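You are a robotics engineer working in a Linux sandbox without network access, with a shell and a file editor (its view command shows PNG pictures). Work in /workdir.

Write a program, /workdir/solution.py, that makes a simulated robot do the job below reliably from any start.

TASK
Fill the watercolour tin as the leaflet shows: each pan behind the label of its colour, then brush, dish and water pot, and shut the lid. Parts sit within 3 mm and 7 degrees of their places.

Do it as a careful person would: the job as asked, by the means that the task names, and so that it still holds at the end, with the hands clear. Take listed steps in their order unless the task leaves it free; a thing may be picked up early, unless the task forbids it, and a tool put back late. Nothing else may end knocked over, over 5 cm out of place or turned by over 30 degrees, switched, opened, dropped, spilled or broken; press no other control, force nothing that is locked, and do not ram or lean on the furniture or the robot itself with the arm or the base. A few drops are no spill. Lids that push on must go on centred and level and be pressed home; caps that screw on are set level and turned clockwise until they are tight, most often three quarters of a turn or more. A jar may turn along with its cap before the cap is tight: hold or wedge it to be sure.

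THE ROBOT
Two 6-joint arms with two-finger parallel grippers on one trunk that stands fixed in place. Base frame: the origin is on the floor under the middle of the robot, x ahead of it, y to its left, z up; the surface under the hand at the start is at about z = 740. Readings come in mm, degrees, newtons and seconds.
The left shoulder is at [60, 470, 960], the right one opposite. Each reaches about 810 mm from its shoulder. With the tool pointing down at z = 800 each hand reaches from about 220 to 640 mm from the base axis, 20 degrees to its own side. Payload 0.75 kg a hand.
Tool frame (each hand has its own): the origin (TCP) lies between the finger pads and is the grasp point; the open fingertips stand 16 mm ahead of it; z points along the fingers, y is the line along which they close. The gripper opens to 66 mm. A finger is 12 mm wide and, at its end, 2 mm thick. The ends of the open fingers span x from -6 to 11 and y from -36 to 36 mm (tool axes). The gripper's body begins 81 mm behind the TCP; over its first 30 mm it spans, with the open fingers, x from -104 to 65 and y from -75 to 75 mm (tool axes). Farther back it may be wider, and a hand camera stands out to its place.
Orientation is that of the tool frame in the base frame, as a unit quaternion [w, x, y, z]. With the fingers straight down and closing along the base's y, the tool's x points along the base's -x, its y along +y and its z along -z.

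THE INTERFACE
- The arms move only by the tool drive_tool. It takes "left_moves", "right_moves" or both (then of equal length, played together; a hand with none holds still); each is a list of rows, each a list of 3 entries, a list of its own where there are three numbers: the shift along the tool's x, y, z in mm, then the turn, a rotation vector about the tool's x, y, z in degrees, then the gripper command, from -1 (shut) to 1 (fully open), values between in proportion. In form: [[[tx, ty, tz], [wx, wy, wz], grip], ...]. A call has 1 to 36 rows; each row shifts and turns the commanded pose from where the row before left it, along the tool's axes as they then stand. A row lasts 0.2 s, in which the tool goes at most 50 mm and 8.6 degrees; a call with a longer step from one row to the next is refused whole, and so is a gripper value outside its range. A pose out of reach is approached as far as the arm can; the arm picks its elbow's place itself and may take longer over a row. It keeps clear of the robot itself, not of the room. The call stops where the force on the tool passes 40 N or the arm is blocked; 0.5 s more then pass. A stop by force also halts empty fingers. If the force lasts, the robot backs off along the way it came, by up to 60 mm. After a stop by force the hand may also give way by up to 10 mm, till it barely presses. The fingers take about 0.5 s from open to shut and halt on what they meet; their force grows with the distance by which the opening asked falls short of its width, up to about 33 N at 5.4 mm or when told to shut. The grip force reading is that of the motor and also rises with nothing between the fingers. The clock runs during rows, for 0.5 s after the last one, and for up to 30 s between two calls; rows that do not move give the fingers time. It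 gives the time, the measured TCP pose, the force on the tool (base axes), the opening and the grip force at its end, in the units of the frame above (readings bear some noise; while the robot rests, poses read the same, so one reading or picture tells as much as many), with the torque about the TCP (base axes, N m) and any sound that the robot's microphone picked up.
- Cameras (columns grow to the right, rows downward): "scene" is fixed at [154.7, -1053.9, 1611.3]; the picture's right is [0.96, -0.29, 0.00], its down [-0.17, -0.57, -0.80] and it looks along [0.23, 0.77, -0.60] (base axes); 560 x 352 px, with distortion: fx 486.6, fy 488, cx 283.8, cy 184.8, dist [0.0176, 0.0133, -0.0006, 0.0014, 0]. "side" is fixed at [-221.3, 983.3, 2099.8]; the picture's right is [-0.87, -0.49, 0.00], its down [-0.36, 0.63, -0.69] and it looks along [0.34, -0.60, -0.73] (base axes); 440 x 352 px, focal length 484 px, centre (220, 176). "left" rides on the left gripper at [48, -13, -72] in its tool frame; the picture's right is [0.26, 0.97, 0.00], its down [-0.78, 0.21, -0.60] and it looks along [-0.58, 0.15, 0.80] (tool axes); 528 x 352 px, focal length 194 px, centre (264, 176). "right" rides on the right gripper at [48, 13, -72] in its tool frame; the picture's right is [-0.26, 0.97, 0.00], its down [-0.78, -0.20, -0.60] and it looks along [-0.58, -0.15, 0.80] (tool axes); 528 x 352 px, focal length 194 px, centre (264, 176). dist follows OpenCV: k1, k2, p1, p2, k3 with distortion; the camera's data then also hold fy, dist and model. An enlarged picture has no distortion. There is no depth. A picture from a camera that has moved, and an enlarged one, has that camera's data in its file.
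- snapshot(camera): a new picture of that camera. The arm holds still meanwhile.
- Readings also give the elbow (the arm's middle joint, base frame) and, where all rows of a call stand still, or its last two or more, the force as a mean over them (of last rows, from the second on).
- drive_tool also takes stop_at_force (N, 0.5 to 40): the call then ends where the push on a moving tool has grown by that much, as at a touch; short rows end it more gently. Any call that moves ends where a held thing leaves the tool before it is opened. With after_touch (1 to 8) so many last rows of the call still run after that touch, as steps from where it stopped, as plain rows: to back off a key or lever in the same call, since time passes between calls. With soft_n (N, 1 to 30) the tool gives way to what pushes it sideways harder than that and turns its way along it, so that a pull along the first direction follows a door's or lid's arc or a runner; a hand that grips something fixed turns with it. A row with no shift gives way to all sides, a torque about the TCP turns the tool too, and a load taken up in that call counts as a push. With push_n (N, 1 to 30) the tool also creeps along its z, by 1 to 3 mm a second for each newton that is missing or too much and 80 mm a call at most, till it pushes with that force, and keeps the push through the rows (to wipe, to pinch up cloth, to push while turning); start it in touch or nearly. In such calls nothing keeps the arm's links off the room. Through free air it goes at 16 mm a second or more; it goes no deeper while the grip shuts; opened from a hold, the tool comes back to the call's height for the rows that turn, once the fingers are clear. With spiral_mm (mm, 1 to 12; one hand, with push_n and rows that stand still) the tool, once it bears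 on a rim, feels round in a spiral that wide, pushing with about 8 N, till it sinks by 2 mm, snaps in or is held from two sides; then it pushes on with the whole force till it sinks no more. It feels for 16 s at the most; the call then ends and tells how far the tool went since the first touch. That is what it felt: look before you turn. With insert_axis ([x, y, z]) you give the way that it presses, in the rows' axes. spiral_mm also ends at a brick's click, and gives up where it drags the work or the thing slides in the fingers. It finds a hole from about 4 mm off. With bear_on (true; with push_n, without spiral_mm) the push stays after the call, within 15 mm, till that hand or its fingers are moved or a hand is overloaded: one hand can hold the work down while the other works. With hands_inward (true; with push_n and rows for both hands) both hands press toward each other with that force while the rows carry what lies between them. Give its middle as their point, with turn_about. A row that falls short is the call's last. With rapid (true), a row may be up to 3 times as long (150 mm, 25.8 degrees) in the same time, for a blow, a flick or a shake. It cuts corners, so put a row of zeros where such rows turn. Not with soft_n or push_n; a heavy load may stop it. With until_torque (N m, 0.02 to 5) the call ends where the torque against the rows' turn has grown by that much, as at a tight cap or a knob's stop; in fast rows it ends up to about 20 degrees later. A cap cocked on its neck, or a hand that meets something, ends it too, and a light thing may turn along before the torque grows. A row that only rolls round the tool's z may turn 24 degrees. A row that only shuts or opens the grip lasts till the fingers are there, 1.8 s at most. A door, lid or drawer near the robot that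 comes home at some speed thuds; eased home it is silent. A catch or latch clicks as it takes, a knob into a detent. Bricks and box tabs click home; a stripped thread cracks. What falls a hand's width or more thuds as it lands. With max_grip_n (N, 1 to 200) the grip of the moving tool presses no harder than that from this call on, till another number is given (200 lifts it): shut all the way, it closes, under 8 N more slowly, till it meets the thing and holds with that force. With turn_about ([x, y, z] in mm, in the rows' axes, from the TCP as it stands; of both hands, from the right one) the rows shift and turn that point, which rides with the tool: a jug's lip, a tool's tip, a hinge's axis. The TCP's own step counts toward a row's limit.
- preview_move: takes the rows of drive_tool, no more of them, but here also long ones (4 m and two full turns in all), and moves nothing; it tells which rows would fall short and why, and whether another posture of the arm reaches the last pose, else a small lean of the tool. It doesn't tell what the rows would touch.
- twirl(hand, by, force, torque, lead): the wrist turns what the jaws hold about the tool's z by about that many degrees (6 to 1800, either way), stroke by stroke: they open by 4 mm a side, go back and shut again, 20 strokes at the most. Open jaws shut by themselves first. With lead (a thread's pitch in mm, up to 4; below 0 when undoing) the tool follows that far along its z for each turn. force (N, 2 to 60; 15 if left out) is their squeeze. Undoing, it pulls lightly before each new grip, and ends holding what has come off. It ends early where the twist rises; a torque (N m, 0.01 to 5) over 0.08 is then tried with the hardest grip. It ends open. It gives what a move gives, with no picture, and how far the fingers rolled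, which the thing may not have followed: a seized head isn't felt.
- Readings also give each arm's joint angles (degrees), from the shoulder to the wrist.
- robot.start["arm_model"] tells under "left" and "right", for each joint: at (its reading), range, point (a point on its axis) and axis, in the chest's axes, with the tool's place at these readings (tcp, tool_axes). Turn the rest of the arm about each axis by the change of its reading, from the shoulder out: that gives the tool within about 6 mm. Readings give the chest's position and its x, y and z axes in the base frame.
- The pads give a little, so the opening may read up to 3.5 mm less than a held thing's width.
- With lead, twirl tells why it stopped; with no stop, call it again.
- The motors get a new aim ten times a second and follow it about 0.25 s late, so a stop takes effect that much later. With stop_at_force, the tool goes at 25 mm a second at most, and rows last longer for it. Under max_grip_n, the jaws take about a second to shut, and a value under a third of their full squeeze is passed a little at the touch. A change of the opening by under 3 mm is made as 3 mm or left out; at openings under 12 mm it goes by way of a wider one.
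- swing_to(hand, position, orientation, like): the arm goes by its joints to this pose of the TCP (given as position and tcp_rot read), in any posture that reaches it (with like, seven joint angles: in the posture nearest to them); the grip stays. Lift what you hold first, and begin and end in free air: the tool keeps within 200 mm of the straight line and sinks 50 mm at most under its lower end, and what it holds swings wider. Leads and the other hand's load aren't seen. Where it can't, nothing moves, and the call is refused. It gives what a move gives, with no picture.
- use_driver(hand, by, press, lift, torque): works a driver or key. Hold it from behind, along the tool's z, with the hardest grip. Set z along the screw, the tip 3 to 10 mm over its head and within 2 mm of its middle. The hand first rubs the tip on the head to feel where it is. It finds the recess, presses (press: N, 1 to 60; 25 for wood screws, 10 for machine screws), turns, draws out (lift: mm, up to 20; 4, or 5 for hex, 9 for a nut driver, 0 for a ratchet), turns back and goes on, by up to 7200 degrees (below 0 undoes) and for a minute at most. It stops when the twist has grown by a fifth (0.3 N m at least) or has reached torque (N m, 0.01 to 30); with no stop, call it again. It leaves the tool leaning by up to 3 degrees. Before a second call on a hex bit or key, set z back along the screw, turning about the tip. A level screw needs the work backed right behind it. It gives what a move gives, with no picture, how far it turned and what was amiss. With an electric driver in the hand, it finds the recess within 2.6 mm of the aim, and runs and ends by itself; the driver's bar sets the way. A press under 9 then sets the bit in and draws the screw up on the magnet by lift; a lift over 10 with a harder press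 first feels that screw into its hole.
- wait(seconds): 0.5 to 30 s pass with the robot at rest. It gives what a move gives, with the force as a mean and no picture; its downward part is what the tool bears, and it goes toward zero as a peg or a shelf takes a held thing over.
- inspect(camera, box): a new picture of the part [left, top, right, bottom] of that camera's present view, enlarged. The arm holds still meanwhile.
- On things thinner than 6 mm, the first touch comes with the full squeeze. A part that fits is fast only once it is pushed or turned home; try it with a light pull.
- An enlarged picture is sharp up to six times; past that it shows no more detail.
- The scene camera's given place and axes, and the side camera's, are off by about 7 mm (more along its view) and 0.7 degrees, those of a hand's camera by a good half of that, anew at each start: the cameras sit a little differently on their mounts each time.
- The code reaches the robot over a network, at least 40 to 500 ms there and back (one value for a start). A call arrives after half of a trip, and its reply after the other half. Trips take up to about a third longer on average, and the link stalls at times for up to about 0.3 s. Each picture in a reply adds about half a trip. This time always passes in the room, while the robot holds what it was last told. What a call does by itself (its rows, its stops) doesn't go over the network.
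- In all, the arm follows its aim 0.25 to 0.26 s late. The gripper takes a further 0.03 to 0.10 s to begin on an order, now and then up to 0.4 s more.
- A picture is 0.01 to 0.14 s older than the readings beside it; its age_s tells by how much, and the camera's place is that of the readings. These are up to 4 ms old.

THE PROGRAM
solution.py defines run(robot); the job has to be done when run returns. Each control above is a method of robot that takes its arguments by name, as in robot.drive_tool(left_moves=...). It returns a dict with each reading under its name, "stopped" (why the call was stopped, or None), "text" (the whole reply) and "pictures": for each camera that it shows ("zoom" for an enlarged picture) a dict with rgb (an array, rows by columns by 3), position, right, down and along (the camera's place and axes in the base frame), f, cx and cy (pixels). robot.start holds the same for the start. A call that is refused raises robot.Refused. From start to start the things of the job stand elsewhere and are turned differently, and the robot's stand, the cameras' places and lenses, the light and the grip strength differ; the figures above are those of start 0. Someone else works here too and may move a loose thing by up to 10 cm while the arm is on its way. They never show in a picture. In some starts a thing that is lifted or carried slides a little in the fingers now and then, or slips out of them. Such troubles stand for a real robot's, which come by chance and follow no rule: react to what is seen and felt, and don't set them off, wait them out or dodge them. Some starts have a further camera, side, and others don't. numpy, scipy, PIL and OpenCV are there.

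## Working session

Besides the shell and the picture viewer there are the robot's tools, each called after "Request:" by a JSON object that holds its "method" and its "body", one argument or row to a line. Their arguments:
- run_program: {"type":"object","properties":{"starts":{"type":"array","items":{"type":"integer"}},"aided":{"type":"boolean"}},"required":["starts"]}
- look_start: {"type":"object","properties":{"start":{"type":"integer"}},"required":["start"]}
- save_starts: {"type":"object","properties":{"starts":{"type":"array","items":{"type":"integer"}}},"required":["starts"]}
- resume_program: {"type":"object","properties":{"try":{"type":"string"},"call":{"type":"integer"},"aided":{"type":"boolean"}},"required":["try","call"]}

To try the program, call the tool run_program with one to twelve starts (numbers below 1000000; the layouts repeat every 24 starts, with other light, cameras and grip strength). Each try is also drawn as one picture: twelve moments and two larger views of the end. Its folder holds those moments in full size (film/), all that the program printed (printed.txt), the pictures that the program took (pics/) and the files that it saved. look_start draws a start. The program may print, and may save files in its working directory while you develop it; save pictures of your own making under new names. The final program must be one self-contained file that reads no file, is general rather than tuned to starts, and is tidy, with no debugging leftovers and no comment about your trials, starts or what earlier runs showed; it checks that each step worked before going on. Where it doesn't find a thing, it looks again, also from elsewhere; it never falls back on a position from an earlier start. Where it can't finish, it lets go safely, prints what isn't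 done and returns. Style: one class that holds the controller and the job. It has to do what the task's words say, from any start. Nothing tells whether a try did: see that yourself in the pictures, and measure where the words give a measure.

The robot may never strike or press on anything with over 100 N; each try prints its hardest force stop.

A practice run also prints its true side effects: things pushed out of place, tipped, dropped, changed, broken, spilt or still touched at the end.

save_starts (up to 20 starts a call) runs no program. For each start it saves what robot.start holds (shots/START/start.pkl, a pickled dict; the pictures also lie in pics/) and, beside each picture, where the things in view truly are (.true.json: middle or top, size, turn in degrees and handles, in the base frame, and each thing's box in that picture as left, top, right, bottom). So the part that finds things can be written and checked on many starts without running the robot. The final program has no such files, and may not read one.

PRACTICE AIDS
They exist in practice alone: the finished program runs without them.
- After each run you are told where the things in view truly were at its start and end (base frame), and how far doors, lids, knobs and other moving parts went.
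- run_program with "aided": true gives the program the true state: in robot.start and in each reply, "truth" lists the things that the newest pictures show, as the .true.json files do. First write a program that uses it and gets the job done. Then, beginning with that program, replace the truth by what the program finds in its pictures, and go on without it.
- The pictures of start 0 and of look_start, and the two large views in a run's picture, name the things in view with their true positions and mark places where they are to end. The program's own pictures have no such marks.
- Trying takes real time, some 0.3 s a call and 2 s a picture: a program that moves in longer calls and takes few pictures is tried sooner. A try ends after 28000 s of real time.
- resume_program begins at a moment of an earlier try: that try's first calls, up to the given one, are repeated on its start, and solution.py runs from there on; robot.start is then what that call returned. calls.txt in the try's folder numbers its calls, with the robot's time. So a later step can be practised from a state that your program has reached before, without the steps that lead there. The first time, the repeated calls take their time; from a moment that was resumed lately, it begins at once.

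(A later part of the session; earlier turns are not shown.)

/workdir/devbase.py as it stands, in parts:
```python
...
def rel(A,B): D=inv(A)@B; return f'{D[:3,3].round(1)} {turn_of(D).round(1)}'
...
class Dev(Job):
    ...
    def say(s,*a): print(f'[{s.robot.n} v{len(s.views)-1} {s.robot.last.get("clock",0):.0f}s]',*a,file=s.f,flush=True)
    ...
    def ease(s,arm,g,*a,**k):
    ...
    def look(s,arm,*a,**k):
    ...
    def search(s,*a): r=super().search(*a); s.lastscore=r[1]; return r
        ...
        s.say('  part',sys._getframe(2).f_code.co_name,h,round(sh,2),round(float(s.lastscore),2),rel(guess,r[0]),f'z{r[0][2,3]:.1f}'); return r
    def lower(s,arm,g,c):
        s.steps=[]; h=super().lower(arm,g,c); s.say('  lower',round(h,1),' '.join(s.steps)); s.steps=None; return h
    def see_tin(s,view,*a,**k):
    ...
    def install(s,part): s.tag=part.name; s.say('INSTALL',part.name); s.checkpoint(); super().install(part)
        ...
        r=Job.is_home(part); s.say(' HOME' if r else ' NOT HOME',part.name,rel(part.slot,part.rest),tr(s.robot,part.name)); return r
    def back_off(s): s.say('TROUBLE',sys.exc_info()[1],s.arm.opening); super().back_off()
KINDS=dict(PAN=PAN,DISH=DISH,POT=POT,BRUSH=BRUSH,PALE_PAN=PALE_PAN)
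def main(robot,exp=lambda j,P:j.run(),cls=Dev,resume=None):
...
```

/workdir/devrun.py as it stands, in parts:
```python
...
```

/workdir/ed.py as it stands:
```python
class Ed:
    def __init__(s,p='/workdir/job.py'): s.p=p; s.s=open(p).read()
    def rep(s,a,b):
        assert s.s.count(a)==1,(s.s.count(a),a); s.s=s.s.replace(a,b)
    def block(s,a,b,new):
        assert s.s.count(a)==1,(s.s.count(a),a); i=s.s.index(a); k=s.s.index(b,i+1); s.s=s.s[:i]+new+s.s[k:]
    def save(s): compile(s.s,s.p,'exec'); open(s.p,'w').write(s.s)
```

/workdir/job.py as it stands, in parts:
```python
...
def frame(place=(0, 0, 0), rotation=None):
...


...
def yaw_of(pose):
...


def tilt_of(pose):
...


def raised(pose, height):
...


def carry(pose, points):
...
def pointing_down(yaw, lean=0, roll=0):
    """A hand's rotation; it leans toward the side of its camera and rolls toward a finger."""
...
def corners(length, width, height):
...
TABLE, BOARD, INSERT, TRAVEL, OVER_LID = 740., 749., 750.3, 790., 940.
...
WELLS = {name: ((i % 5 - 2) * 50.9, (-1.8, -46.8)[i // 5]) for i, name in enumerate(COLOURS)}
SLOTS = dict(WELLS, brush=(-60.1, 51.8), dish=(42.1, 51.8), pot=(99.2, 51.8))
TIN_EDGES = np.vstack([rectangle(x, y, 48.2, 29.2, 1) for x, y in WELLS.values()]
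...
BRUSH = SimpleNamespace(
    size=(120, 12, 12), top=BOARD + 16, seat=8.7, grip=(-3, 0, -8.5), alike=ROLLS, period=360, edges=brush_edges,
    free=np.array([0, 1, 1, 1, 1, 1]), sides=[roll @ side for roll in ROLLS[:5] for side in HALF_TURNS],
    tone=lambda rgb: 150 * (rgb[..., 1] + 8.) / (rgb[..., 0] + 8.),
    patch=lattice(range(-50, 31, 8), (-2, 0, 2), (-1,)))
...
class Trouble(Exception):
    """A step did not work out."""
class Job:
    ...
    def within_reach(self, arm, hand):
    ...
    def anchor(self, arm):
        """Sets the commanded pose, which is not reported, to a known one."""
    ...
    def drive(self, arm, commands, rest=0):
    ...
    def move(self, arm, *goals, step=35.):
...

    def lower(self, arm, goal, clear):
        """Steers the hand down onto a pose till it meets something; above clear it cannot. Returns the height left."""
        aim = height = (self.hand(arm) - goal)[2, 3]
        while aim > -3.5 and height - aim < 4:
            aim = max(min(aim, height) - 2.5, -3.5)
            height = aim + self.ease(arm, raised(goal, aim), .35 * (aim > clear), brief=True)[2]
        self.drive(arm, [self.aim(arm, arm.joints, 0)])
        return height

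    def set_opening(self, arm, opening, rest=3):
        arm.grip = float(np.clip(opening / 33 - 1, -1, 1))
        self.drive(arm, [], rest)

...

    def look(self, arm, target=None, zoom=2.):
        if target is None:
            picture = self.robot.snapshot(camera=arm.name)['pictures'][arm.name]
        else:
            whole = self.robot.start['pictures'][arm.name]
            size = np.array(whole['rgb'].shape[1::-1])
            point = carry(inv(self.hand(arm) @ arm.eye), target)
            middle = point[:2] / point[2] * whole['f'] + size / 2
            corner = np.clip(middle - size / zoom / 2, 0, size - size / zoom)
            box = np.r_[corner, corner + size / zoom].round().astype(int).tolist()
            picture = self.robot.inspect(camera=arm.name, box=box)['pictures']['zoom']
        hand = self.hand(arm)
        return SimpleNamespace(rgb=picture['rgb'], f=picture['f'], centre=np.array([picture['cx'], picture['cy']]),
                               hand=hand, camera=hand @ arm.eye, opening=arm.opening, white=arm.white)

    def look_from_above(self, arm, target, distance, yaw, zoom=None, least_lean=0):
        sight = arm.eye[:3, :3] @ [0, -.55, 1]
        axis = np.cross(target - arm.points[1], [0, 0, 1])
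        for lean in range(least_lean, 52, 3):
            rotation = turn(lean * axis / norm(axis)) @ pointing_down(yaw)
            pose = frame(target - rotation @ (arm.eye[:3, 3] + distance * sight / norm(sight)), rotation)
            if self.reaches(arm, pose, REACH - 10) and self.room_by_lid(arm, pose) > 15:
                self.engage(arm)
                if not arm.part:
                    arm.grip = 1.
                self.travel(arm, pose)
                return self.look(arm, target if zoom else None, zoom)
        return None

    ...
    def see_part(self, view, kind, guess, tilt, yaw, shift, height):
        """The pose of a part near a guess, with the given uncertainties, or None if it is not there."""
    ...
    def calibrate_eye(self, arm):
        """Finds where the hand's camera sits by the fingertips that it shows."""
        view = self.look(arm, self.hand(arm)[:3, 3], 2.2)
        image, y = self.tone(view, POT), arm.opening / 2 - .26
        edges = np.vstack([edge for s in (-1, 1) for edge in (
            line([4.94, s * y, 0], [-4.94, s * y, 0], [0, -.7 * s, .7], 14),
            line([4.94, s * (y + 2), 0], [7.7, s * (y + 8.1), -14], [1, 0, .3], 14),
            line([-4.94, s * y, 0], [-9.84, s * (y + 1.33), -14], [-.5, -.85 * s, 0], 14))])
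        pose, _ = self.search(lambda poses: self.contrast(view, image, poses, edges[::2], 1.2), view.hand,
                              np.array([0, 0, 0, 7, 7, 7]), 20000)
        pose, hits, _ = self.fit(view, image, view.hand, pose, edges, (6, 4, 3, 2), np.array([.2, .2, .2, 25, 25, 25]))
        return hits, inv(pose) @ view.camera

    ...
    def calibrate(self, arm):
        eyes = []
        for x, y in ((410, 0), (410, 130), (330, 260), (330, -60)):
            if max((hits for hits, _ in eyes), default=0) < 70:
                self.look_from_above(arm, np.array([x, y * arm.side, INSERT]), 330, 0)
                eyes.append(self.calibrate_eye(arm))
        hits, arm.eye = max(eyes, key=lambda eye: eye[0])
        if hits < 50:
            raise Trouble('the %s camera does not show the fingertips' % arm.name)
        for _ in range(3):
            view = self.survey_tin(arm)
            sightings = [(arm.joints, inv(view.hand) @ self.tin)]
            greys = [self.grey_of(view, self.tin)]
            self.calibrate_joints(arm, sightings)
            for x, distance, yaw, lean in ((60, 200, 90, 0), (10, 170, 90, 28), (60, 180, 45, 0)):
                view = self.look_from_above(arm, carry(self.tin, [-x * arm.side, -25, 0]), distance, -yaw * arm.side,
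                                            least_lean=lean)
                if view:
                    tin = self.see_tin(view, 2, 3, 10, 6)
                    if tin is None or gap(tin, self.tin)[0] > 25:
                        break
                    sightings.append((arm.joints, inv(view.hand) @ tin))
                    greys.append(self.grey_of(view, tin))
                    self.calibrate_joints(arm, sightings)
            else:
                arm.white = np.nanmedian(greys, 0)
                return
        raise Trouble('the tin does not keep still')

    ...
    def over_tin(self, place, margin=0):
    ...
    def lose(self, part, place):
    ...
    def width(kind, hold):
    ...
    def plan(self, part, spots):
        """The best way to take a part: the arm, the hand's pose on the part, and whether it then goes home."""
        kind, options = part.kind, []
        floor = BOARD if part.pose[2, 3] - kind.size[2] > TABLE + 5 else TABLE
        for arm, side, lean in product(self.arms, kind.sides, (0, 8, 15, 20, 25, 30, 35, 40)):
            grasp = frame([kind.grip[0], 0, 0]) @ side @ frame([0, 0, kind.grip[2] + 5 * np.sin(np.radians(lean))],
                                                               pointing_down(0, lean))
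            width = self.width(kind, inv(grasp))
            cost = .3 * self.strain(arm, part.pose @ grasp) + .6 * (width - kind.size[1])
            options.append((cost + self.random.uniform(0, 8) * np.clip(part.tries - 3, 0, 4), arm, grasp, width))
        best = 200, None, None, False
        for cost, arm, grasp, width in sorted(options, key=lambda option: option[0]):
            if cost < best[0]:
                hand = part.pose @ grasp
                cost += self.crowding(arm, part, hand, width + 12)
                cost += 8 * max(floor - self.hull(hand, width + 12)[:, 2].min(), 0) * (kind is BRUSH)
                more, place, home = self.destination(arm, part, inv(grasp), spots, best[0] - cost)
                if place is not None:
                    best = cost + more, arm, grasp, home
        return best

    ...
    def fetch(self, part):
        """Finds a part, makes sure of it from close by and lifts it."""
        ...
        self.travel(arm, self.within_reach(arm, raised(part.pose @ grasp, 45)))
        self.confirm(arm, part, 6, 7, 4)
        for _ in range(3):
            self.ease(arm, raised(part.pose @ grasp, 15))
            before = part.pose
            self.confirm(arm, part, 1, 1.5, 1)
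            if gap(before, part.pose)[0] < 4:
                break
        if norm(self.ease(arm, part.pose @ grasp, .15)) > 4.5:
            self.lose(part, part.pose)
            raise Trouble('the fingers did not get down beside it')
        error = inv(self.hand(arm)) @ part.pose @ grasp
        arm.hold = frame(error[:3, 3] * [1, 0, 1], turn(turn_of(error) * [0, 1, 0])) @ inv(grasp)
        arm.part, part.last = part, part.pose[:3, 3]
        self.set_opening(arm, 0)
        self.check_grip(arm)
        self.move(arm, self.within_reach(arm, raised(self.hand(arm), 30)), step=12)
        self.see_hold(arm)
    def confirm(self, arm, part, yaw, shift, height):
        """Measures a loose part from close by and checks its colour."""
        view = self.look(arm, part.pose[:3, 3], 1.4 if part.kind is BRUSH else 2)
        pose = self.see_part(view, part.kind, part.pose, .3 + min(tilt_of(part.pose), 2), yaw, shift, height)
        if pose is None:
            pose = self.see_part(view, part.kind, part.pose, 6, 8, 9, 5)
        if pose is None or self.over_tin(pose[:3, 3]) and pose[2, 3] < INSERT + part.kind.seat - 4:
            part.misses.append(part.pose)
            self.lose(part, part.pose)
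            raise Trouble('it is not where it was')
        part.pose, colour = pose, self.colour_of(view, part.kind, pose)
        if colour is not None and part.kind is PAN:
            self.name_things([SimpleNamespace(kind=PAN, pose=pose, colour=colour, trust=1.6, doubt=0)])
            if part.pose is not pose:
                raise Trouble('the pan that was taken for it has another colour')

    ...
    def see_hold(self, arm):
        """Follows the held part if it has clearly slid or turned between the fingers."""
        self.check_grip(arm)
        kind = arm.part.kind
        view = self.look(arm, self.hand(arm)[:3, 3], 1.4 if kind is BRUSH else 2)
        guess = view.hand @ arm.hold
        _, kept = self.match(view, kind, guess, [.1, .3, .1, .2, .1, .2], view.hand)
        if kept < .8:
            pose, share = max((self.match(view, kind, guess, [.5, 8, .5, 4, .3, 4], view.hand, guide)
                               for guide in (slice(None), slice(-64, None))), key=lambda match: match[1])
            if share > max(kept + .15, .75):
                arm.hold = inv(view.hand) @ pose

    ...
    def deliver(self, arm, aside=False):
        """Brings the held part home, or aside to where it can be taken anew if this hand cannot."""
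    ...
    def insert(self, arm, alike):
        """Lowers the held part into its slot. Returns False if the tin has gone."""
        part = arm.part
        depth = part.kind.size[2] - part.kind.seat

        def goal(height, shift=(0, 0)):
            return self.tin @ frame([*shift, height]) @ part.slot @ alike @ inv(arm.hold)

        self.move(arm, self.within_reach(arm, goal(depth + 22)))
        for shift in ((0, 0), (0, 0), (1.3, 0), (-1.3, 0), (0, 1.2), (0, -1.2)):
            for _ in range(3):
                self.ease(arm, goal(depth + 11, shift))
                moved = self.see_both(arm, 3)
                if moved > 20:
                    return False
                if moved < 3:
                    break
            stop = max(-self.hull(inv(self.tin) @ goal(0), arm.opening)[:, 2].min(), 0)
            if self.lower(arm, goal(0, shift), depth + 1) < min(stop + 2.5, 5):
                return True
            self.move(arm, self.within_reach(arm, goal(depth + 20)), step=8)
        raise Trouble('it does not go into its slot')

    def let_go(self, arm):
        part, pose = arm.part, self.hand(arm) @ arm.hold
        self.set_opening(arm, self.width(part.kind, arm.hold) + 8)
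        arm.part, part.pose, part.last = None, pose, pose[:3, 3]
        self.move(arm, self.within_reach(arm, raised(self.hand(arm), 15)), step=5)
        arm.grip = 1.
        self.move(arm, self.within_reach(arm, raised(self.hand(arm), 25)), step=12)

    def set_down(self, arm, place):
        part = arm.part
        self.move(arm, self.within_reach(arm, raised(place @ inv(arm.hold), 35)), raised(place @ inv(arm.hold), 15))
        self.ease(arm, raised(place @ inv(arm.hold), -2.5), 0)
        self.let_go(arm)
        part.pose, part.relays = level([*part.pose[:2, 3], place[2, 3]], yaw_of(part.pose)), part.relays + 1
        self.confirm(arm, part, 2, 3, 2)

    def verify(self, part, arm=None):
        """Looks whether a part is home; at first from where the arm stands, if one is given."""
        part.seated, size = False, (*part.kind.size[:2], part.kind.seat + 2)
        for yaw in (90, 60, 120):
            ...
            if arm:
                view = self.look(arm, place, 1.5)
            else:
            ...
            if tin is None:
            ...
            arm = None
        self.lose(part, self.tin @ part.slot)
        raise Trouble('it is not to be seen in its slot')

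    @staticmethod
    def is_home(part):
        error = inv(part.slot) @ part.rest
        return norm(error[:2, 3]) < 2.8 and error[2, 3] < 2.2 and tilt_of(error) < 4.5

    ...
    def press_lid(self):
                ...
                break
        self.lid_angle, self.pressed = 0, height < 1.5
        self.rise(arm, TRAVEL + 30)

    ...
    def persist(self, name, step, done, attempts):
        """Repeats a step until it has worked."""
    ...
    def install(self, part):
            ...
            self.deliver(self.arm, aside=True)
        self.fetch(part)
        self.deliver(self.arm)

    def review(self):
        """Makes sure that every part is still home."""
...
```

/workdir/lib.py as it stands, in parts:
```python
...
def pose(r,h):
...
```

View /workdir/pics/m.png

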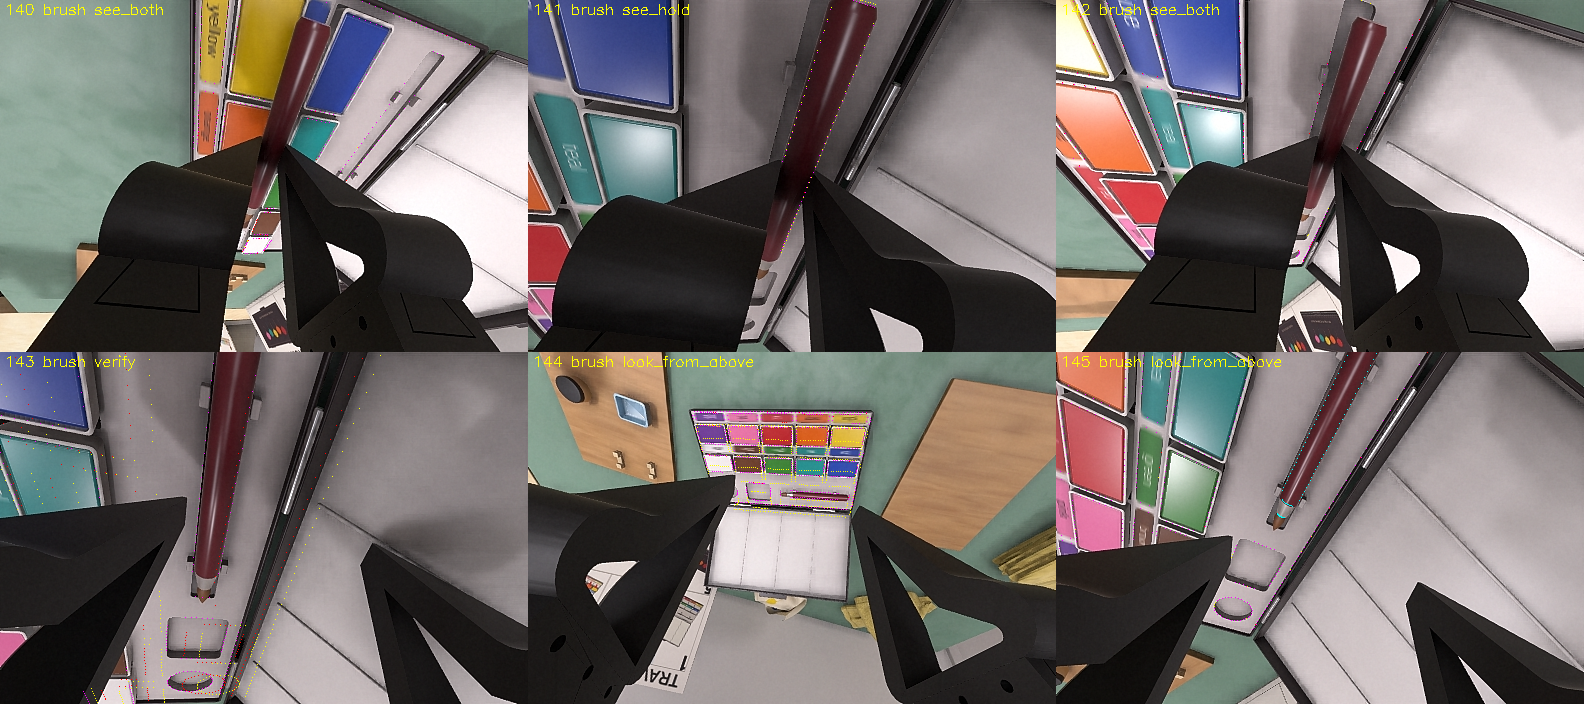

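```bash
cd /workdir && python3 - <<'E'
from ed import Ed
e=Ed()
# enlarged pictures are centred on the points that matter
e.rep("""    def look(self, arm, target=None, zoom=2.):
        if target is None:""","""    def look(self, arm, points=None, zoom=2.):
        if points is None:""")
e.rep("""            point = carry(inv(self.hand(arm) @ arm.eye), target)
            middle = point[:2] / point[2] * whole['f'] + size / 2
""","""            seen = carry(inv(self.hand(arm) @ arm.eye), points)
            pixels = seen[:, :2] / seen[:, 2:] * whole['f']
            middle = (pixels.min(0) + pixels.max(0) + size) / 2
""")
e.rep("""    def look_from_above(self""","""    def look_at(self, arm, kind, pose, zoom=2.):
        return self.look(arm, carry(pose, corners(*kind.size)), 1.4 if kind is BRUSH else zoom)

    def look_from_above(self""")
e.rep("return self.look(arm, target if zoom else None, zoom)","return self.look(arm, [target] if zoom else None, zoom)")
e.rep("view = self.look(arm, self.hand(arm)[:3, 3], 2.2)","view = self.look(arm, [self.hand(arm)[:3, 3]], 2.2)")
e.rep("view = self.look(arm, part.pose[:3, 3], 1.4 if part.kind is BRUSH else 2)","view = self.look_at(arm, part.kind, part.pose)")
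e.rep("view = self.look(arm, self.hand(arm)[:3, 3], 1.4 if kind is BRUSH else 2)","view = self.look_at(arm, kind, self.hand(arm) @ arm.hold)")
e.rep("view = self.look(arm, place, 1.5)","view = self.look_at(arm, part.kind, self.tin @ part.slot, 1.5)")
# brush is taken nearer to the camera's end
e.rep("grip=(-3, 0, -8.5)","grip=(-10, 0, -8)")
e.rep("""            grasp = frame([kind.grip[0], 0, 0]) @ side @ frame([0, 0, kind.grip[2] + 5 * np.sin(np.radians(lean))],
                                                               pointing_down(0, lean))
""","""            grasp = side @ raised(frame(kind.grip, pointing_down(0, lean)), 5 * np.sin(np.radians(lean)))
""")
e.rep("""        floor = BOARD if part.pose[2, 3] - kind.size[2] > TABLE + 5 else TABLE
""","""        floor = INSERT if part.pose[2, 3] - kind.size[2] > TABLE + 4 else TABLE
""")
e.rep("""        if norm(self.ease(arm, part.pose @ grasp, .15)) > 4.5:
""","""        for _ in range(3):
            miss = self.ease(arm, part.pose @ grasp, .15)
            if miss[2] > -1.5:
                break
        if norm(miss) > 4.5:
""")
# lowering
e.block("    def lower(self, arm, goal, clear):","    def set_opening",'''    def lower(self, arm, goal, clear, last):
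        """Steers the hand down to a last height over a pose, or till it meets something, which it cannot above clear.
        Returns the height left."""
        aim = height = (self.hand(arm) - goal)[2, 3]
        while min(aim, height - .5) > last and height - aim < 4:
            aim = max(min(aim, height) - 2.5, last)
            height = aim + self.ease(arm, raised(goal, aim), .35 * (aim > clear), brief=True)[2]
        if height < last - 1:
            self.ease(arm, raised(goal, last))
        self.drive(arm, [self.aim(arm, arm.joints, 0)])
        return height

''')
e.rep('''"""Lowers the held part into its slot. Returns False if the tin has gone."""''',
 '''"""Presses the held part into its slot, or holds the brush just over it, as its groove would catch a fingertip.
        Returns False if the tin has gone."""''')
e.rep("""            if self.lower(arm, goal(0, shift), depth + 1) < min(stop + 2.5, 5):
""","""            last = stop + 1.5 if part.kind is BRUSH else -3.5
            if self.lower(arm, goal(0, shift), depth + 1, last) < max(min(stop + 2.5, 5), last + 3):
""")
e.block("    def let_go(self, arm):","    def set_down",'''    def let_go(self, arm):
        part, hand = arm.part, self.hand(arm)
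        arm.part, part.pose, part.last = None, hand @ arm.hold, (hand @ arm.hold)[:3, 3]
        for slack, height in ((8, 15), (2, 25)):
            self.set_opening(arm, self.width(part.kind, arm.hold) + slack)
            self.move(arm, self.within_reach(arm, raised(hand, height)), step=5)
            if (self.hand(arm) - hand)[2, 3] > 4:
                arm.grip = 1.
                return self.move(arm, self.within_reach(arm, raised(hand, 38)), step=12)
        raise Trouble('a finger is caught')

''')
e.rep("""        self.lose(part, self.tin @ part.slot)
        raise Trouble('it is not to be seen in its slot')
""","""        self.lose(part, self.tin @ part.slot)
""")
e.rep("return norm(error[:2, 3]) < 2.8 and","return norm(error[:2, 3]) < 2.3 and")
e.rep("""        self.fetch(part)
        self.deliver(self.arm)

    def review""","""        if part.last is not None and self.over_tin(part.last, 20):
            self.verify(part)
        if not part.seated:
            self.fetch(part)
            self.deliver(self.arm)

    def review""")
e.rep("self.lid_angle, self.pressed = 0, height < 1.5","self.lid_angle, self.pressed = 0, -6 < height < 1.5")
e.rep("brush=(-60.1, 51.8)","brush=(-60.1, 51.8)")
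e.save()
e=Ed('/workdir/devbase.py')
e.rep("def lower(s,arm,g,c):","def lower(s,arm,g,c,l):")
e.rep("h=super().lower(arm,g,c); s.say('  lower',round(h,1),","h=super().lower(arm,g,c,l); s.say('  lower',round(h,1),'last',round(l,1),")
e.rep("    def back_off(s):","""    def let_go(s,arm):
        n=s.robot.n; z=s.hand(arm)[2,3]; h=inv(s.tin@arm.part.slot)@s.hand(arm)@arm.hold; t=tilt_of(s.hand(arm)); super().let_go(arm); s.say('  LETGO calls',s.robot.n-n,'rose',round(s.hand(arm)[2,3]-z,1),'at',h[:3,3].round(1),f'tilt {t:.0f}')
    def back_off(s):""")
e.save()
E
grep -h "PRESSED" -B3 runs/033_*/trace.txt | grep -E "ease|PRESSED" | cut -c1-120 | tail -24; grep -h " HOME\|NOT HOME" runs/033_*/trace.txt | grep -v brush | python3 -c "
import sys,re,numpy as np
d=[]
for l in sys.stdin:
    m=re.search(r'HOME (\w+) \[([^\]]*)\] \[([^\]]*)\]',l); v=[float(x) for x in m[2].split()]; r=[float(x) for x in m[3].split()]; d.append((np.hypot(*v[:2]),v[2],np.hypot(*r[:2]),m[1]))
d.sort(reverse=True); print(len(d),[ (round(a,1),n) for a,b,c,n in d[:12]]); d.sort(key=lambda x:-x[1]); print([(b,n) for a,b,c,n in d[:8]]); d.sort(key=lambda x:-x[2]); print([(round(c,1),n) for a,b,c,n in d[:8]])"
```

```text
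[551 v179 902s]   ease press_lid z763.5 [1.8 1.3 6.4] [-3.2, -2.3, 13.2] 
[552 v179 903s]   ease press_lid z760.5 [2.5 1.6 9.4] [-3.1, -3.1, 18.1] 
[553 v179 904s]   ease press_lid z757.5 [ 3.2  2.2 12.6] [-3.3, -5.4, 24.7] 
[554 v179 906s] PRESSED True
[778 v260 1700s]   ease press_lid z766.7 [2.6 2.1 5. ] [0.6, -0.2, 6.9] 
[779 v260 1702s]   ease press_lid z763.7 [3.1 2.8 8.1] [-0.8, -1.4, 8.4] 
[780 v260 1702s]   ease press_lid z760.7 [ 3.3  3.2 11.1] [-4.3, -6.4, 13.7] 
[781 v260 1705s] PRESSED False
[790 v261 1720s]   ease press_lid z765.5 [0.4 1.1 4.9] [0.4, 0.3, 10.4] 
[791 v261 1721s]   ease press_lid z762.5 [0.6 1.3 7.8] [-3.0, -4.1, 12.7] 
[792 v261 1722s]   ease press_lid z759.5 [ 1.6  2.4 11. ] [-3.5, -3.1, 15.0] 
[793 v261 1724s] PRESSED True
[554 v178 819s]   ease press_lid z761.0 [ 1.1 -0.2  0. ] [-7.0, 5.9, 3.4] 
[555 v178 820s]   ease press_lid z758.0 [ 1.2 -0.9  0.5] [2.0, -1.0, 2.3] 
[556 v178 821s]   ease press_lid z755.0 [0.5 0.2 0. ] [-0.3, 0.2, 2.8] 
[557 v178 823s] PRESSED True
[577 v181 871s]   ease press_lid z762.5 [0.8 0.4 7.6] [-3.5, -4.3, 11.7] 
[578 v181 872s]   ease press_lid z759.5 [ 1.6  1.4 10.6] [-2.8, -3.5, 14.4] 
[579 v181 872s]   ease press_lid z756.5 [ 1.9  1.8 13.9] [-5.3, -6.5, 15.9] 
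[580 v181 874s] PRESSED True
[540 v171 814s]   ease press_lid z763.4 [1.5 1.2 6.4] [-4.6, -4.0, 14.7] 
[541 v171 814s]   ease press_lid z760.4 [2.4 1.8 9.7] [-5.0, -4.8, 18.8] 
[542 v171 815s]   ease press_lid z757.4 [ 3.5  2.8 12.8] [-5.6, -6.1, 21.9] 
[543 v171 817s] PRESSED True
149 [(np.float64(4.2), 'blue'), (np.float64(4.2), 'purple'), (np.float64(3.7), 'yellow'), (np.float64(3.6), 'orange'), (np.float64(2.7), 'teal'), (np.float64(2.1), 'dish'), (np.float64(1.4), 'pot'), (np.float64(1.3), 'pot'), (np.float64(1.2), 'pot'), (np.float64(1.2), 'dish'), (np.float64(1.2), 'dish'), (np.float64(1.2), 'pot')]
[(2.1, 'orange'), (1.9, 'purple'), (1.6, 'yellow'), (1.2, 'pink'), (1.2, 'dish'), (1.1, 'green'), (1.1, 'dish'), (1.1, 'white')]
[(np.float64(6.5), 'teal'), (np.float64(4.2), 'white'), (np.float64(4.1), 'pink'), (np.float64(3.5), 'green'), (np.float64(2.8), 'blue'), (np.float64(2.3), 'teal'), (np.float64(2.3), 'orange'), (np.float64(2.1), 'orange')]
```

```bash
cd /workdir && cat > solution.py <<'E'
import sys; sys.path.insert(0,'/workdir')
from devbase import *
def exp(j,P):
    for a in j.arms: j.anchor(a)
    j.persist('prep',j.prepare,lambda:j.ready,3)
    b=j.parts[10]
    for k in range(3):
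        if k==1: b.seated=False; b.last=None
        if k==2:
            b.seated=False; b.last=None
            j.persist('aside',lambda:(j.fetch(b),j.deliver(j.arm,aside=True)),lambda:False,1)
        j.persist('brush',lambda:j.install(b),lambda:b.seated,4)
        j.say('SIDE VIEW')
        arm=j.arm; v=j.look_from_above(arm,carry(j.tin,b.slot[:3,3]),165,yaw_of(j.tin)+90,1.5,0)
        if v:
            t=j.see_tin(v,.6,1.5,4,1.2,[(j.tin@b.slot,corners(120,12,10))])
            if t is not None:
                p=j.see_part(v,BRUSH,t@b.slot,4,2,2,2.5)
                if p is not None: j.say(' SIDE',rel(t@b.slot,p))
def run(robot): main(robot,exp)
E
```

```text
(no output)
```

Request:
{"method": "run_program", "body": {
  "starts": [5,6,16,4,13,3],
  "aided": true
}}

```text
start 5: the program ran to its end; ended at 447 s after 189 calls; force stops 0; side effects: none; picture: runs/035_start5/film.png
truly, at the start (base frame, mm): watercolour tin middle [496.0, -10.0, 747.0], turned -85.0 degrees; teal refill pan middle [314.0, 281.0, 756.0], turned -77.0 degrees; red refill pan middle [334.0, 199.0, 756.0], turned -77.0 degrees; white refill pan middle [365.0, 312.0, 756.0], turned 3.0 degrees; yellow refill pan middle [394.0, 214.0, 756.0], turned -77.0 degrees; brown refill pan middle [435.0, 310.0, 756.0], turned -77.0 degrees; pink refill pan middle [454.0, 228.0, 756.0], turned -77.0 degrees; blue refill pan middle [495.0, 324.0, 756.0], turned -77.0 degrees; orange refill pan middle [515.0, 243.0, 756.0], turned -77.0 degrees; green refill pan middle [354.0, -222.0, 756.0], turned -176.0 degrees; purple refill pan middle [371.0, -321.0, 756.0], turned -90.0 degrees; travel brush middle [557.0, -273.0, 760.0], turned 1.0 degrees; small blue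 dish middle [458.0, -237.0, 756.0], turned -90.0 degrees; little water pot middle [459.0, -321.0, 758.0], turned -90.0 degrees; pan board middle [415.0, 262.0, 744.0], turned -77.0 degrees; brush board middle [464.0, -279.0, 749.0], turned -90.0 degrees
truly, at the end (base frame, mm): watercolour tin middle [495.0, -10.0, 747.0], turned -85.0 degrees; teal refill pan middle [314.0, 281.0, 756.0], turned -77.0 degrees; red refill pan middle [334.0, 199.0, 756.0], turned -77.0 degrees; white refill pan middle [365.0, 312.0, 756.0], turned 3.0 degrees; yellow refill pan middle [394.0, 214.0, 756.0], turned -77.0 degrees; brown refill pan middle [435.0, 310.0, 756.0], turned -77.0 degrees; pink refill pan middle [454.0, 228.0, 756.0], turned -77.0 degrees; blue refill pan middle [495.0, 324.0, 756.0], turned -77.0 degrees; orange refill pan middle [515.0, 243.0, 756.0], turned -77.0 degrees; green refill pan middle [354.0, -222.0, 756.0], turned -176.0 degrees; purple refill pan middle [371.0, -321.0, 756.0], turned -90.0 degrees; travel brush middle [542.0, 53.0, 753.0], turned -175.0 degrees; small blue dish middle [459.0, -237.0, 756.0], turned -90.0 degrees; little water pot middle [459.0, -321.0, 758.0], turned -90.0 degrees; watercolour tin lid middle [641.0, 3.0, 802.0], turned to 135.0 degrees (shut 0.0, open 135.0); pan board middle [415.0, 262.0, 744.0], turned -77.0 degrees
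truly, parts that move: watercolour tin lid turns from 0 (shut) to 135 (open) degrees: 135 at the start, 135 to 135 on the way, 135 at the end
brush: it is not where it was
brush: it is not properly in the fingers
brush: it is not properly in the fingers
real 291s cpu 84s

start 6: the program ran to its end; ended at 208 s after 112 calls; force stops 0; side effects: none; picture: runs/035_start6/film.png
truly, at the start (base frame, mm): watercolour tin middle [485.0, 0.0, 747.0], turned -105.0 degrees; teal refill pan middle [317.0, 314.0, 756.0], turned -90.0 degrees; red refill pan middle [318.0, 230.0, 756.0], turned -90.0 degrees; white refill pan middle [379.0, 314.0, 756.0], turned -90.0 degrees; yellow refill pan middle [380.0, 230.0, 756.0], turned -90.0 degrees; brown refill pan middle [441.0, 314.0, 756.0], turned -90.0 degrees; pink refill pan middle [442.0, 230.0, 756.0], turned -90.0 degrees; blue refill pan middle [503.0, 314.0, 756.0], turned -90.0 degrees; orange refill pan middle [500.0, 214.0, 756.0], turned 132.0 degrees; green refill pan middle [351.0, -228.0, 756.0], turned -86.0 degrees; purple refill pan middle [356.0, -312.0, 756.0], turned -86.0 degrees; travel brush middle [539.0, -254.0, 760.0], turned 5.0 degrees; small blue dish middle [457.0, -240.0, 756.0], turned 157.0 degrees; little water pot middle [444.0, -307.0, 758.0], turned -86.0 degrees; pan board middle [411.0, 272.0, 744.0], turned -90.0 degrees; brush board middle [446.0, -265.0, 749.0], turned -86.0 degrees
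truly, at the end (base frame, mm): watercolour tin middle [492.0, -2.0, 747.0], turned -107.0 degrees; teal refill pan middle [317.0, 314.0, 756.0], turned -90.0 degrees; red refill pan middle [318.0, 230.0, 756.0], turned -90.0 degrees; white refill pan middle [379.0, 314.0, 756.0], turned -90.0 degrees; yellow refill pan middle [380.0, 230.0, 756.0], turned -90.0 degrees; brown refill pan middle [441.0, 314.0, 756.0], turned -90.0 degrees; pink refill pan middle [442.0, 230.0, 756.0], turned -90.0 degrees; blue refill pan middle [503.0, 314.0, 756.0], turned -90.0 degrees; orange refill pan middle [500.0, 214.0, 756.0], turned 132.0 degrees; green refill pan middle [351.0, -228.0, 756.0], turned -87.0 degrees; purple refill pan middle [356.0, -312.0, 756.0], turned -87.0 degrees; travel brush middle [558.0, 39.0, 753.0], turned -17.0 degrees; small blue dish middle [457.0, -240.0, 756.0], turned 157.0 degrees; little water pot middle [444.0, -307.0, 758.0], turned -87.0 degrees; watercolour tin lid middle [631.0, -45.0, 802.0], turned to 135.0 degrees (shut 0.0, open 135.0); napkin middle [789.0, 105.0, 768.0], its own corners [[679.0, 57.0, 790.0], [814.0, 76.0, 740.0], [849.0, 120.0, 821.0], [737.0, 23.0, 763.0]], 25% lying open
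truly, parts that move: watercolour tin lid turns from 0 (shut) to 135 (open) degrees: 135 at the start, 135 to 135 on the way, 135 at the end
brush: it is not properly in the fingers
aside: it is not properly in the fingers
real 147s cpu 35s

start 16: the program ran to its end; ended at 332 s after 163 calls; force stops 0; side effects: none; picture: runs/035_start16/film.png
truly, at the start (base frame, mm): watercolour tin middle [489.0, 6.0, 747.0], turned -74.0 degrees; teal refill pan middle [314.0, 312.0, 756.0], turned -81.0 degrees; red refill pan middle [313.0, 240.0, 756.0], turned -45.0 degrees; white refill pan middle [375.0, 322.0, 756.0], turned -81.0 degrees; yellow refill pan middle [388.0, 239.0, 756.0], turned -81.0 degrees; brown refill pan middle [436.0, 332.0, 756.0], turned -81.0 degrees; pink refill pan middle [449.0, 249.0, 756.0], turned -81.0 degrees; blue refill pan middle [511.0, 357.0, 756.0], turned 136.0 degrees; orange refill pan middle [524.0, 249.0, 756.0], turned 81.0 degrees; green refill pan middle [373.0, -219.0, 756.0], turned -91.0 degrees; purple refill pan middle [369.0, -290.0, 756.0], turned 121.0 degrees; travel brush middle [558.0, -260.0, 760.0], turned 0.0 degrees; small blue dish middle [461.0, -221.0, 756.0], turned -91.0 degrees; little water pot middle [459.0, -305.0, 758.0], turned -91.0 degrees; pan board middle [412.0, 285.0, 744.0], turned -81.0 degrees; brush board middle [465.0, -263.0, 749.0], turned -91.0 degrees
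truly, at the end (base frame, mm): watercolour tin middle [490.0, 6.0, 747.0], turned -74.0 degrees; teal refill pan middle [314.0, 312.0, 756.0], turned -81.0 degrees; red refill pan middle [313.0, 240.0, 756.0], turned -45.0 degrees; white refill pan middle [375.0, 322.0, 756.0], turned -81.0 degrees; yellow refill pan middle [388.0, 239.0, 756.0], turned -81.0 degrees; brown refill pan middle [436.0, 332.0, 756.0], turned -81.0 degrees; pink refill pan middle [449.0, 249.0, 756.0], turned -81.0 degrees; blue refill pan middle [511.0, 357.0, 756.0], turned 136.0 degrees; orange refill pan middle [524.0, 249.0, 756.0], turned 81.0 degrees; green refill pan middle [373.0, -219.0, 756.0], turned -91.0 degrees; purple refill pan middle [369.0, -290.0, 756.0], turned 121.0 degrees; travel brush middle [525.0, 77.0, 753.0], turned 16.0 degrees; small blue dish middle [461.0, -221.0, 756.0], turned -91.0 degrees; little water pot middle [459.0, -305.0, 758.0], turned -91.0 degrees; watercolour tin lid middle [631.0, 45.0, 802.0], turned to 135.0 degrees (shut 0.0, open 135.0); pan board middle [412.0, 285.0, 744.0], turned -81.0 degrees
truly, parts that move: watercolour tin lid turns from 0 (shut) to 135 (open) degrees: 135 at the start, 135 to 135 on the way, 135 at the end
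brush: the fingers did not get down beside it
real 198s cpu 44s

start 4: the program ran to its end; ended at 318 s after 163 calls; force stops 0; side effects: none; picture: runs/035_start4/film.png
truly, at the start (base frame, mm): watercolour tin middle [435.0, -159.0, 747.0], turned -88.0 degrees; teal refill pan middle [317.0, 168.0, 756.0], turned -55.0 degrees; red refill pan middle [312.0, 84.0, 756.0], turned -103.0 degrees; white refill pan middle [392.0, 152.0, 756.0], turned -103.0 degrees; yellow refill pan middle [373.0, 70.0, 756.0], turned -103.0 degrees; brown refill pan middle [452.0, 137.0, 756.0], turned -103.0 degrees; pink refill pan middle [433.0, 56.0, 756.0], turned -103.0 degrees; blue refill pan middle [527.0, 131.0, 756.0], turned -53.0 degrees; orange refill pan middle [493.0, 42.0, 756.0], turned -103.0 degrees; green refill pan middle [391.0, -366.0, 756.0], turned -93.0 degrees; purple refill pan middle [386.0, -449.0, 756.0], turned -93.0 degrees; travel brush middle [574.0, -412.0, 760.0], turned -2.0 degrees; small blue dish middle [479.0, -370.0, 756.0], turned -93.0 degrees; little water pot middle [461.0, -438.0, 758.0], turned -100.0 degrees; pan board middle [412.0, 104.0, 744.0], turned -103.0 degrees; brush board middle [481.0, -412.0, 749.0], turned -93.0 degrees
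truly, at the end (base frame, mm): watercolour tin middle [436.0, -159.0, 747.0], turned -88.0 degrees; teal refill pan middle [317.0, 168.0, 756.0], turned -55.0 degrees; red refill pan middle [312.0, 84.0, 756.0], turned -103.0 degrees; white refill pan middle [392.0, 152.0, 756.0], turned -103.0 degrees; yellow refill pan middle [373.0, 70.0, 756.0], turned -103.0 degrees; brown refill pan middle [452.0, 137.0, 756.0], turned -103.0 degrees; pink refill pan middle [433.0, 56.0, 756.0], turned -103.0 degrees; blue refill pan middle [527.0, 131.0, 756.0], turned -53.0 degrees; orange refill pan middle [493.0, 42.0, 756.0], turned -103.0 degrees; green refill pan middle [391.0, -366.0, 756.0], turned -93.0 degrees; purple refill pan middle [387.0, -449.0, 756.0], turned -93.0 degrees; travel brush middle [303.0, -47.0, 746.0], turned 5.0 degrees; small blue dish middle [479.0, -370.0, 756.0], turned -93.0 degrees; little water pot middle [461.0, -438.0, 758.0], turned -100.0 degrees; watercolour tin lid middle [581.0, -154.0, 802.0], turned to 135.0 degrees (shut 0.0, open 135.0); folded yellow t-shirt middle [431.0, 411.0, 792.0], turned -90.0 degrees
truly, parts that move: watercolour tin lid turns from 0 (shut) to 135 (open) degrees: 135 at the start, 135 to 135 on the way, 135 at the end
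brush: the right arm was stopped: stopped in row 5 (right hand): the held thing left the tool; the commanded pose is now the measured one
brush: it is not properly in the fingers
brush: it is not properly in the fingers
real 214s cpu 52s

start 13: the program ran to its end; ended at 295 s after 137 calls; force stops 0; side effects: none; picture: runs/035_start13/film.png
truly, at the start (base frame, mm): watercolour tin middle [465.0, -99.0, 747.0], turned -113.0 degrees; teal refill pan middle [338.0, 205.0, 756.0], turned -91.0 degrees; red refill pan middle [336.0, 121.0, 756.0], turned -91.0 degrees; white refill pan middle [401.0, 220.0, 756.0], turned -153.0 degrees; yellow refill pan middle [388.0, 125.0, 756.0], turned -12.0 degrees; brown refill pan middle [461.0, 202.0, 756.0], turned -91.0 degrees; pink refill pan middle [459.0, 118.0, 756.0], turned -91.0 degrees; blue refill pan middle [523.0, 200.0, 756.0], turned -91.0 degrees; orange refill pan middle [521.0, 116.0, 756.0], turned -91.0 degrees; green refill pan middle [337.0, -319.0, 756.0], turned -94.0 degrees; purple refill pan middle [312.0, -408.0, 756.0], turned 161.0 degrees; travel brush middle [520.0, -368.0, 760.0], turned -3.0 degrees; small blue dish middle [408.0, -341.0, 756.0], turned 79.0 degrees; little water pot middle [419.0, -408.0, 758.0], turned -94.0 degrees; pan board middle [429.0, 161.0, 744.0], turned -91.0 degrees; brush board middle [427.0, -367.0, 749.0], turned -94.0 degrees
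truly, at the end (base frame, mm): watercolour tin middle [465.0, -99.0, 747.0], turned -113.0 degrees; teal refill pan middle [338.0, 205.0, 756.0], turned -91.0 degrees; red refill pan middle [336.0, 121.0, 756.0], turned -91.0 degrees; white refill pan middle [401.0, 220.0, 756.0], turned -153.0 degrees; yellow refill pan middle [388.0, 125.0, 756.0], turned -12.0 degrees; brown refill pan middle [461.0, 202.0, 756.0], turned -91.0 degrees; pink refill pan middle [459.0, 118.0, 756.0], turned -91.0 degrees; blue refill pan middle [523.0, 200.0, 756.0], turned -91.0 degrees; orange refill pan middle [521.0, 116.0, 756.0], turned -91.0 degrees; green refill pan middle [337.0, -319.0, 756.0], turned -94.0 degrees; purple refill pan middle [312.0, -408.0, 756.0], turned 161.0 degrees; travel brush middle [537.0, -64.0, 753.0], turned -23.0 degrees; small blue dish middle [407.0, -341.0, 756.0], turned 79.0 degrees; little water pot middle [419.0, -408.0, 758.0], turned -94.0 degrees; watercolour tin lid middle [600.0, -156.0, 802.0], turned to 135.0 degrees (shut 0.0, open 135.0); folded yellow t-shirt middle [431.0, 461.0, 792.0], turned -90.0 degrees
truly, parts that move: watercolour tin lid turns from 0 (shut) to 135 (open) degrees: 135 at the start, 135 to 135 on the way, 135 at the end
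real 184s cpu 37s

start 3: the program ran to its end; ended at 258 s after 138 calls; force stops 0; side effects: none; picture: runs/035_start3/film.png
truly, at the start (base frame, mm): watercolour tin middle [425.0, -3.0, 747.0], turned -100.0 degrees; teal refill pan middle [393.0, 298.0, 756.0], turned -87.0 degrees; red refill pan middle [398.0, 214.0, 756.0], turned -87.0 degrees; white refill pan middle [446.0, 299.0, 756.0], turned 98.0 degrees; yellow refill pan middle [460.0, 218.0, 756.0], turned -87.0 degrees; brown refill pan middle [517.0, 305.0, 756.0], turned -87.0 degrees; pink refill pan middle [522.0, 221.0, 756.0], turned -87.0 degrees; blue refill pan middle [579.0, 309.0, 756.0], turned -87.0 degrees; orange refill pan middle [580.0, 242.0, 756.0], turned 10.0 degrees; green refill pan middle [373.0, -216.0, 756.0], turned -93.0 degrees; purple refill pan middle [369.0, -300.0, 756.0], turned -93.0 degrees; travel brush middle [557.0, -262.0, 760.0], turned -2.0 degrees; small blue dish middle [471.0, -208.0, 756.0], turned 155.0 degrees; little water pot middle [457.0, -304.0, 758.0], turned -93.0 degrees; pan board middle [488.0, 261.0, 744.0], turned -87.0 degrees; watercolour tin lid middle [569.0, -30.0, 802.0], turned to 135.0 degrees (shut 0.0, open 135.0)
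truly, at the end (base frame, mm): watercolour tin middle [425.0, -2.0, 747.0], turned -100.0 degrees; teal refill pan middle [393.0, 298.0, 756.0], turned -87.0 degrees; red refill pan middle [398.0, 214.0, 756.0], turned -87.0 degrees; white refill pan middle [446.0, 299.0, 756.0], turned 98.0 degrees; yellow refill pan middle [460.0, 218.0, 756.0], turned -87.0 degrees; brown refill pan middle [517.0, 305.0, 756.0], turned -87.0 degrees; pink refill pan middle [522.0, 221.0, 756.0], turned -87.0 degrees; blue refill pan middle [579.0, 309.0, 756.0], turned -87.0 degrees; orange refill pan middle [580.0, 242.0, 756.0], turned 10.0 degrees; green refill pan middle [373.0, -216.0, 756.0], turned -93.0 degrees; purple refill pan middle [369.0, -300.0, 756.0], turned -93.0 degrees; travel brush middle [487.0, 48.0, 753.0], turned -10.0 degrees; small blue dish middle [471.0, -208.0, 756.0], turned 155.0 degrees; little water pot middle [457.0, -304.0, 758.0], turned -93.0 degrees; watercolour tin lid middle [569.0, -27.0, 802.0], turned to 135.0 degrees (shut 0.0, open 135.0); pan board middle [488.0, 261.0, 744.0], turned -87.0 degrees
truly, parts that move: watercolour tin lid turns from 0 (shut) to 135 (open) degrees: 135 at the start, 135 to 135 on the way, 135 at the end
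real 175s cpu 37s
```

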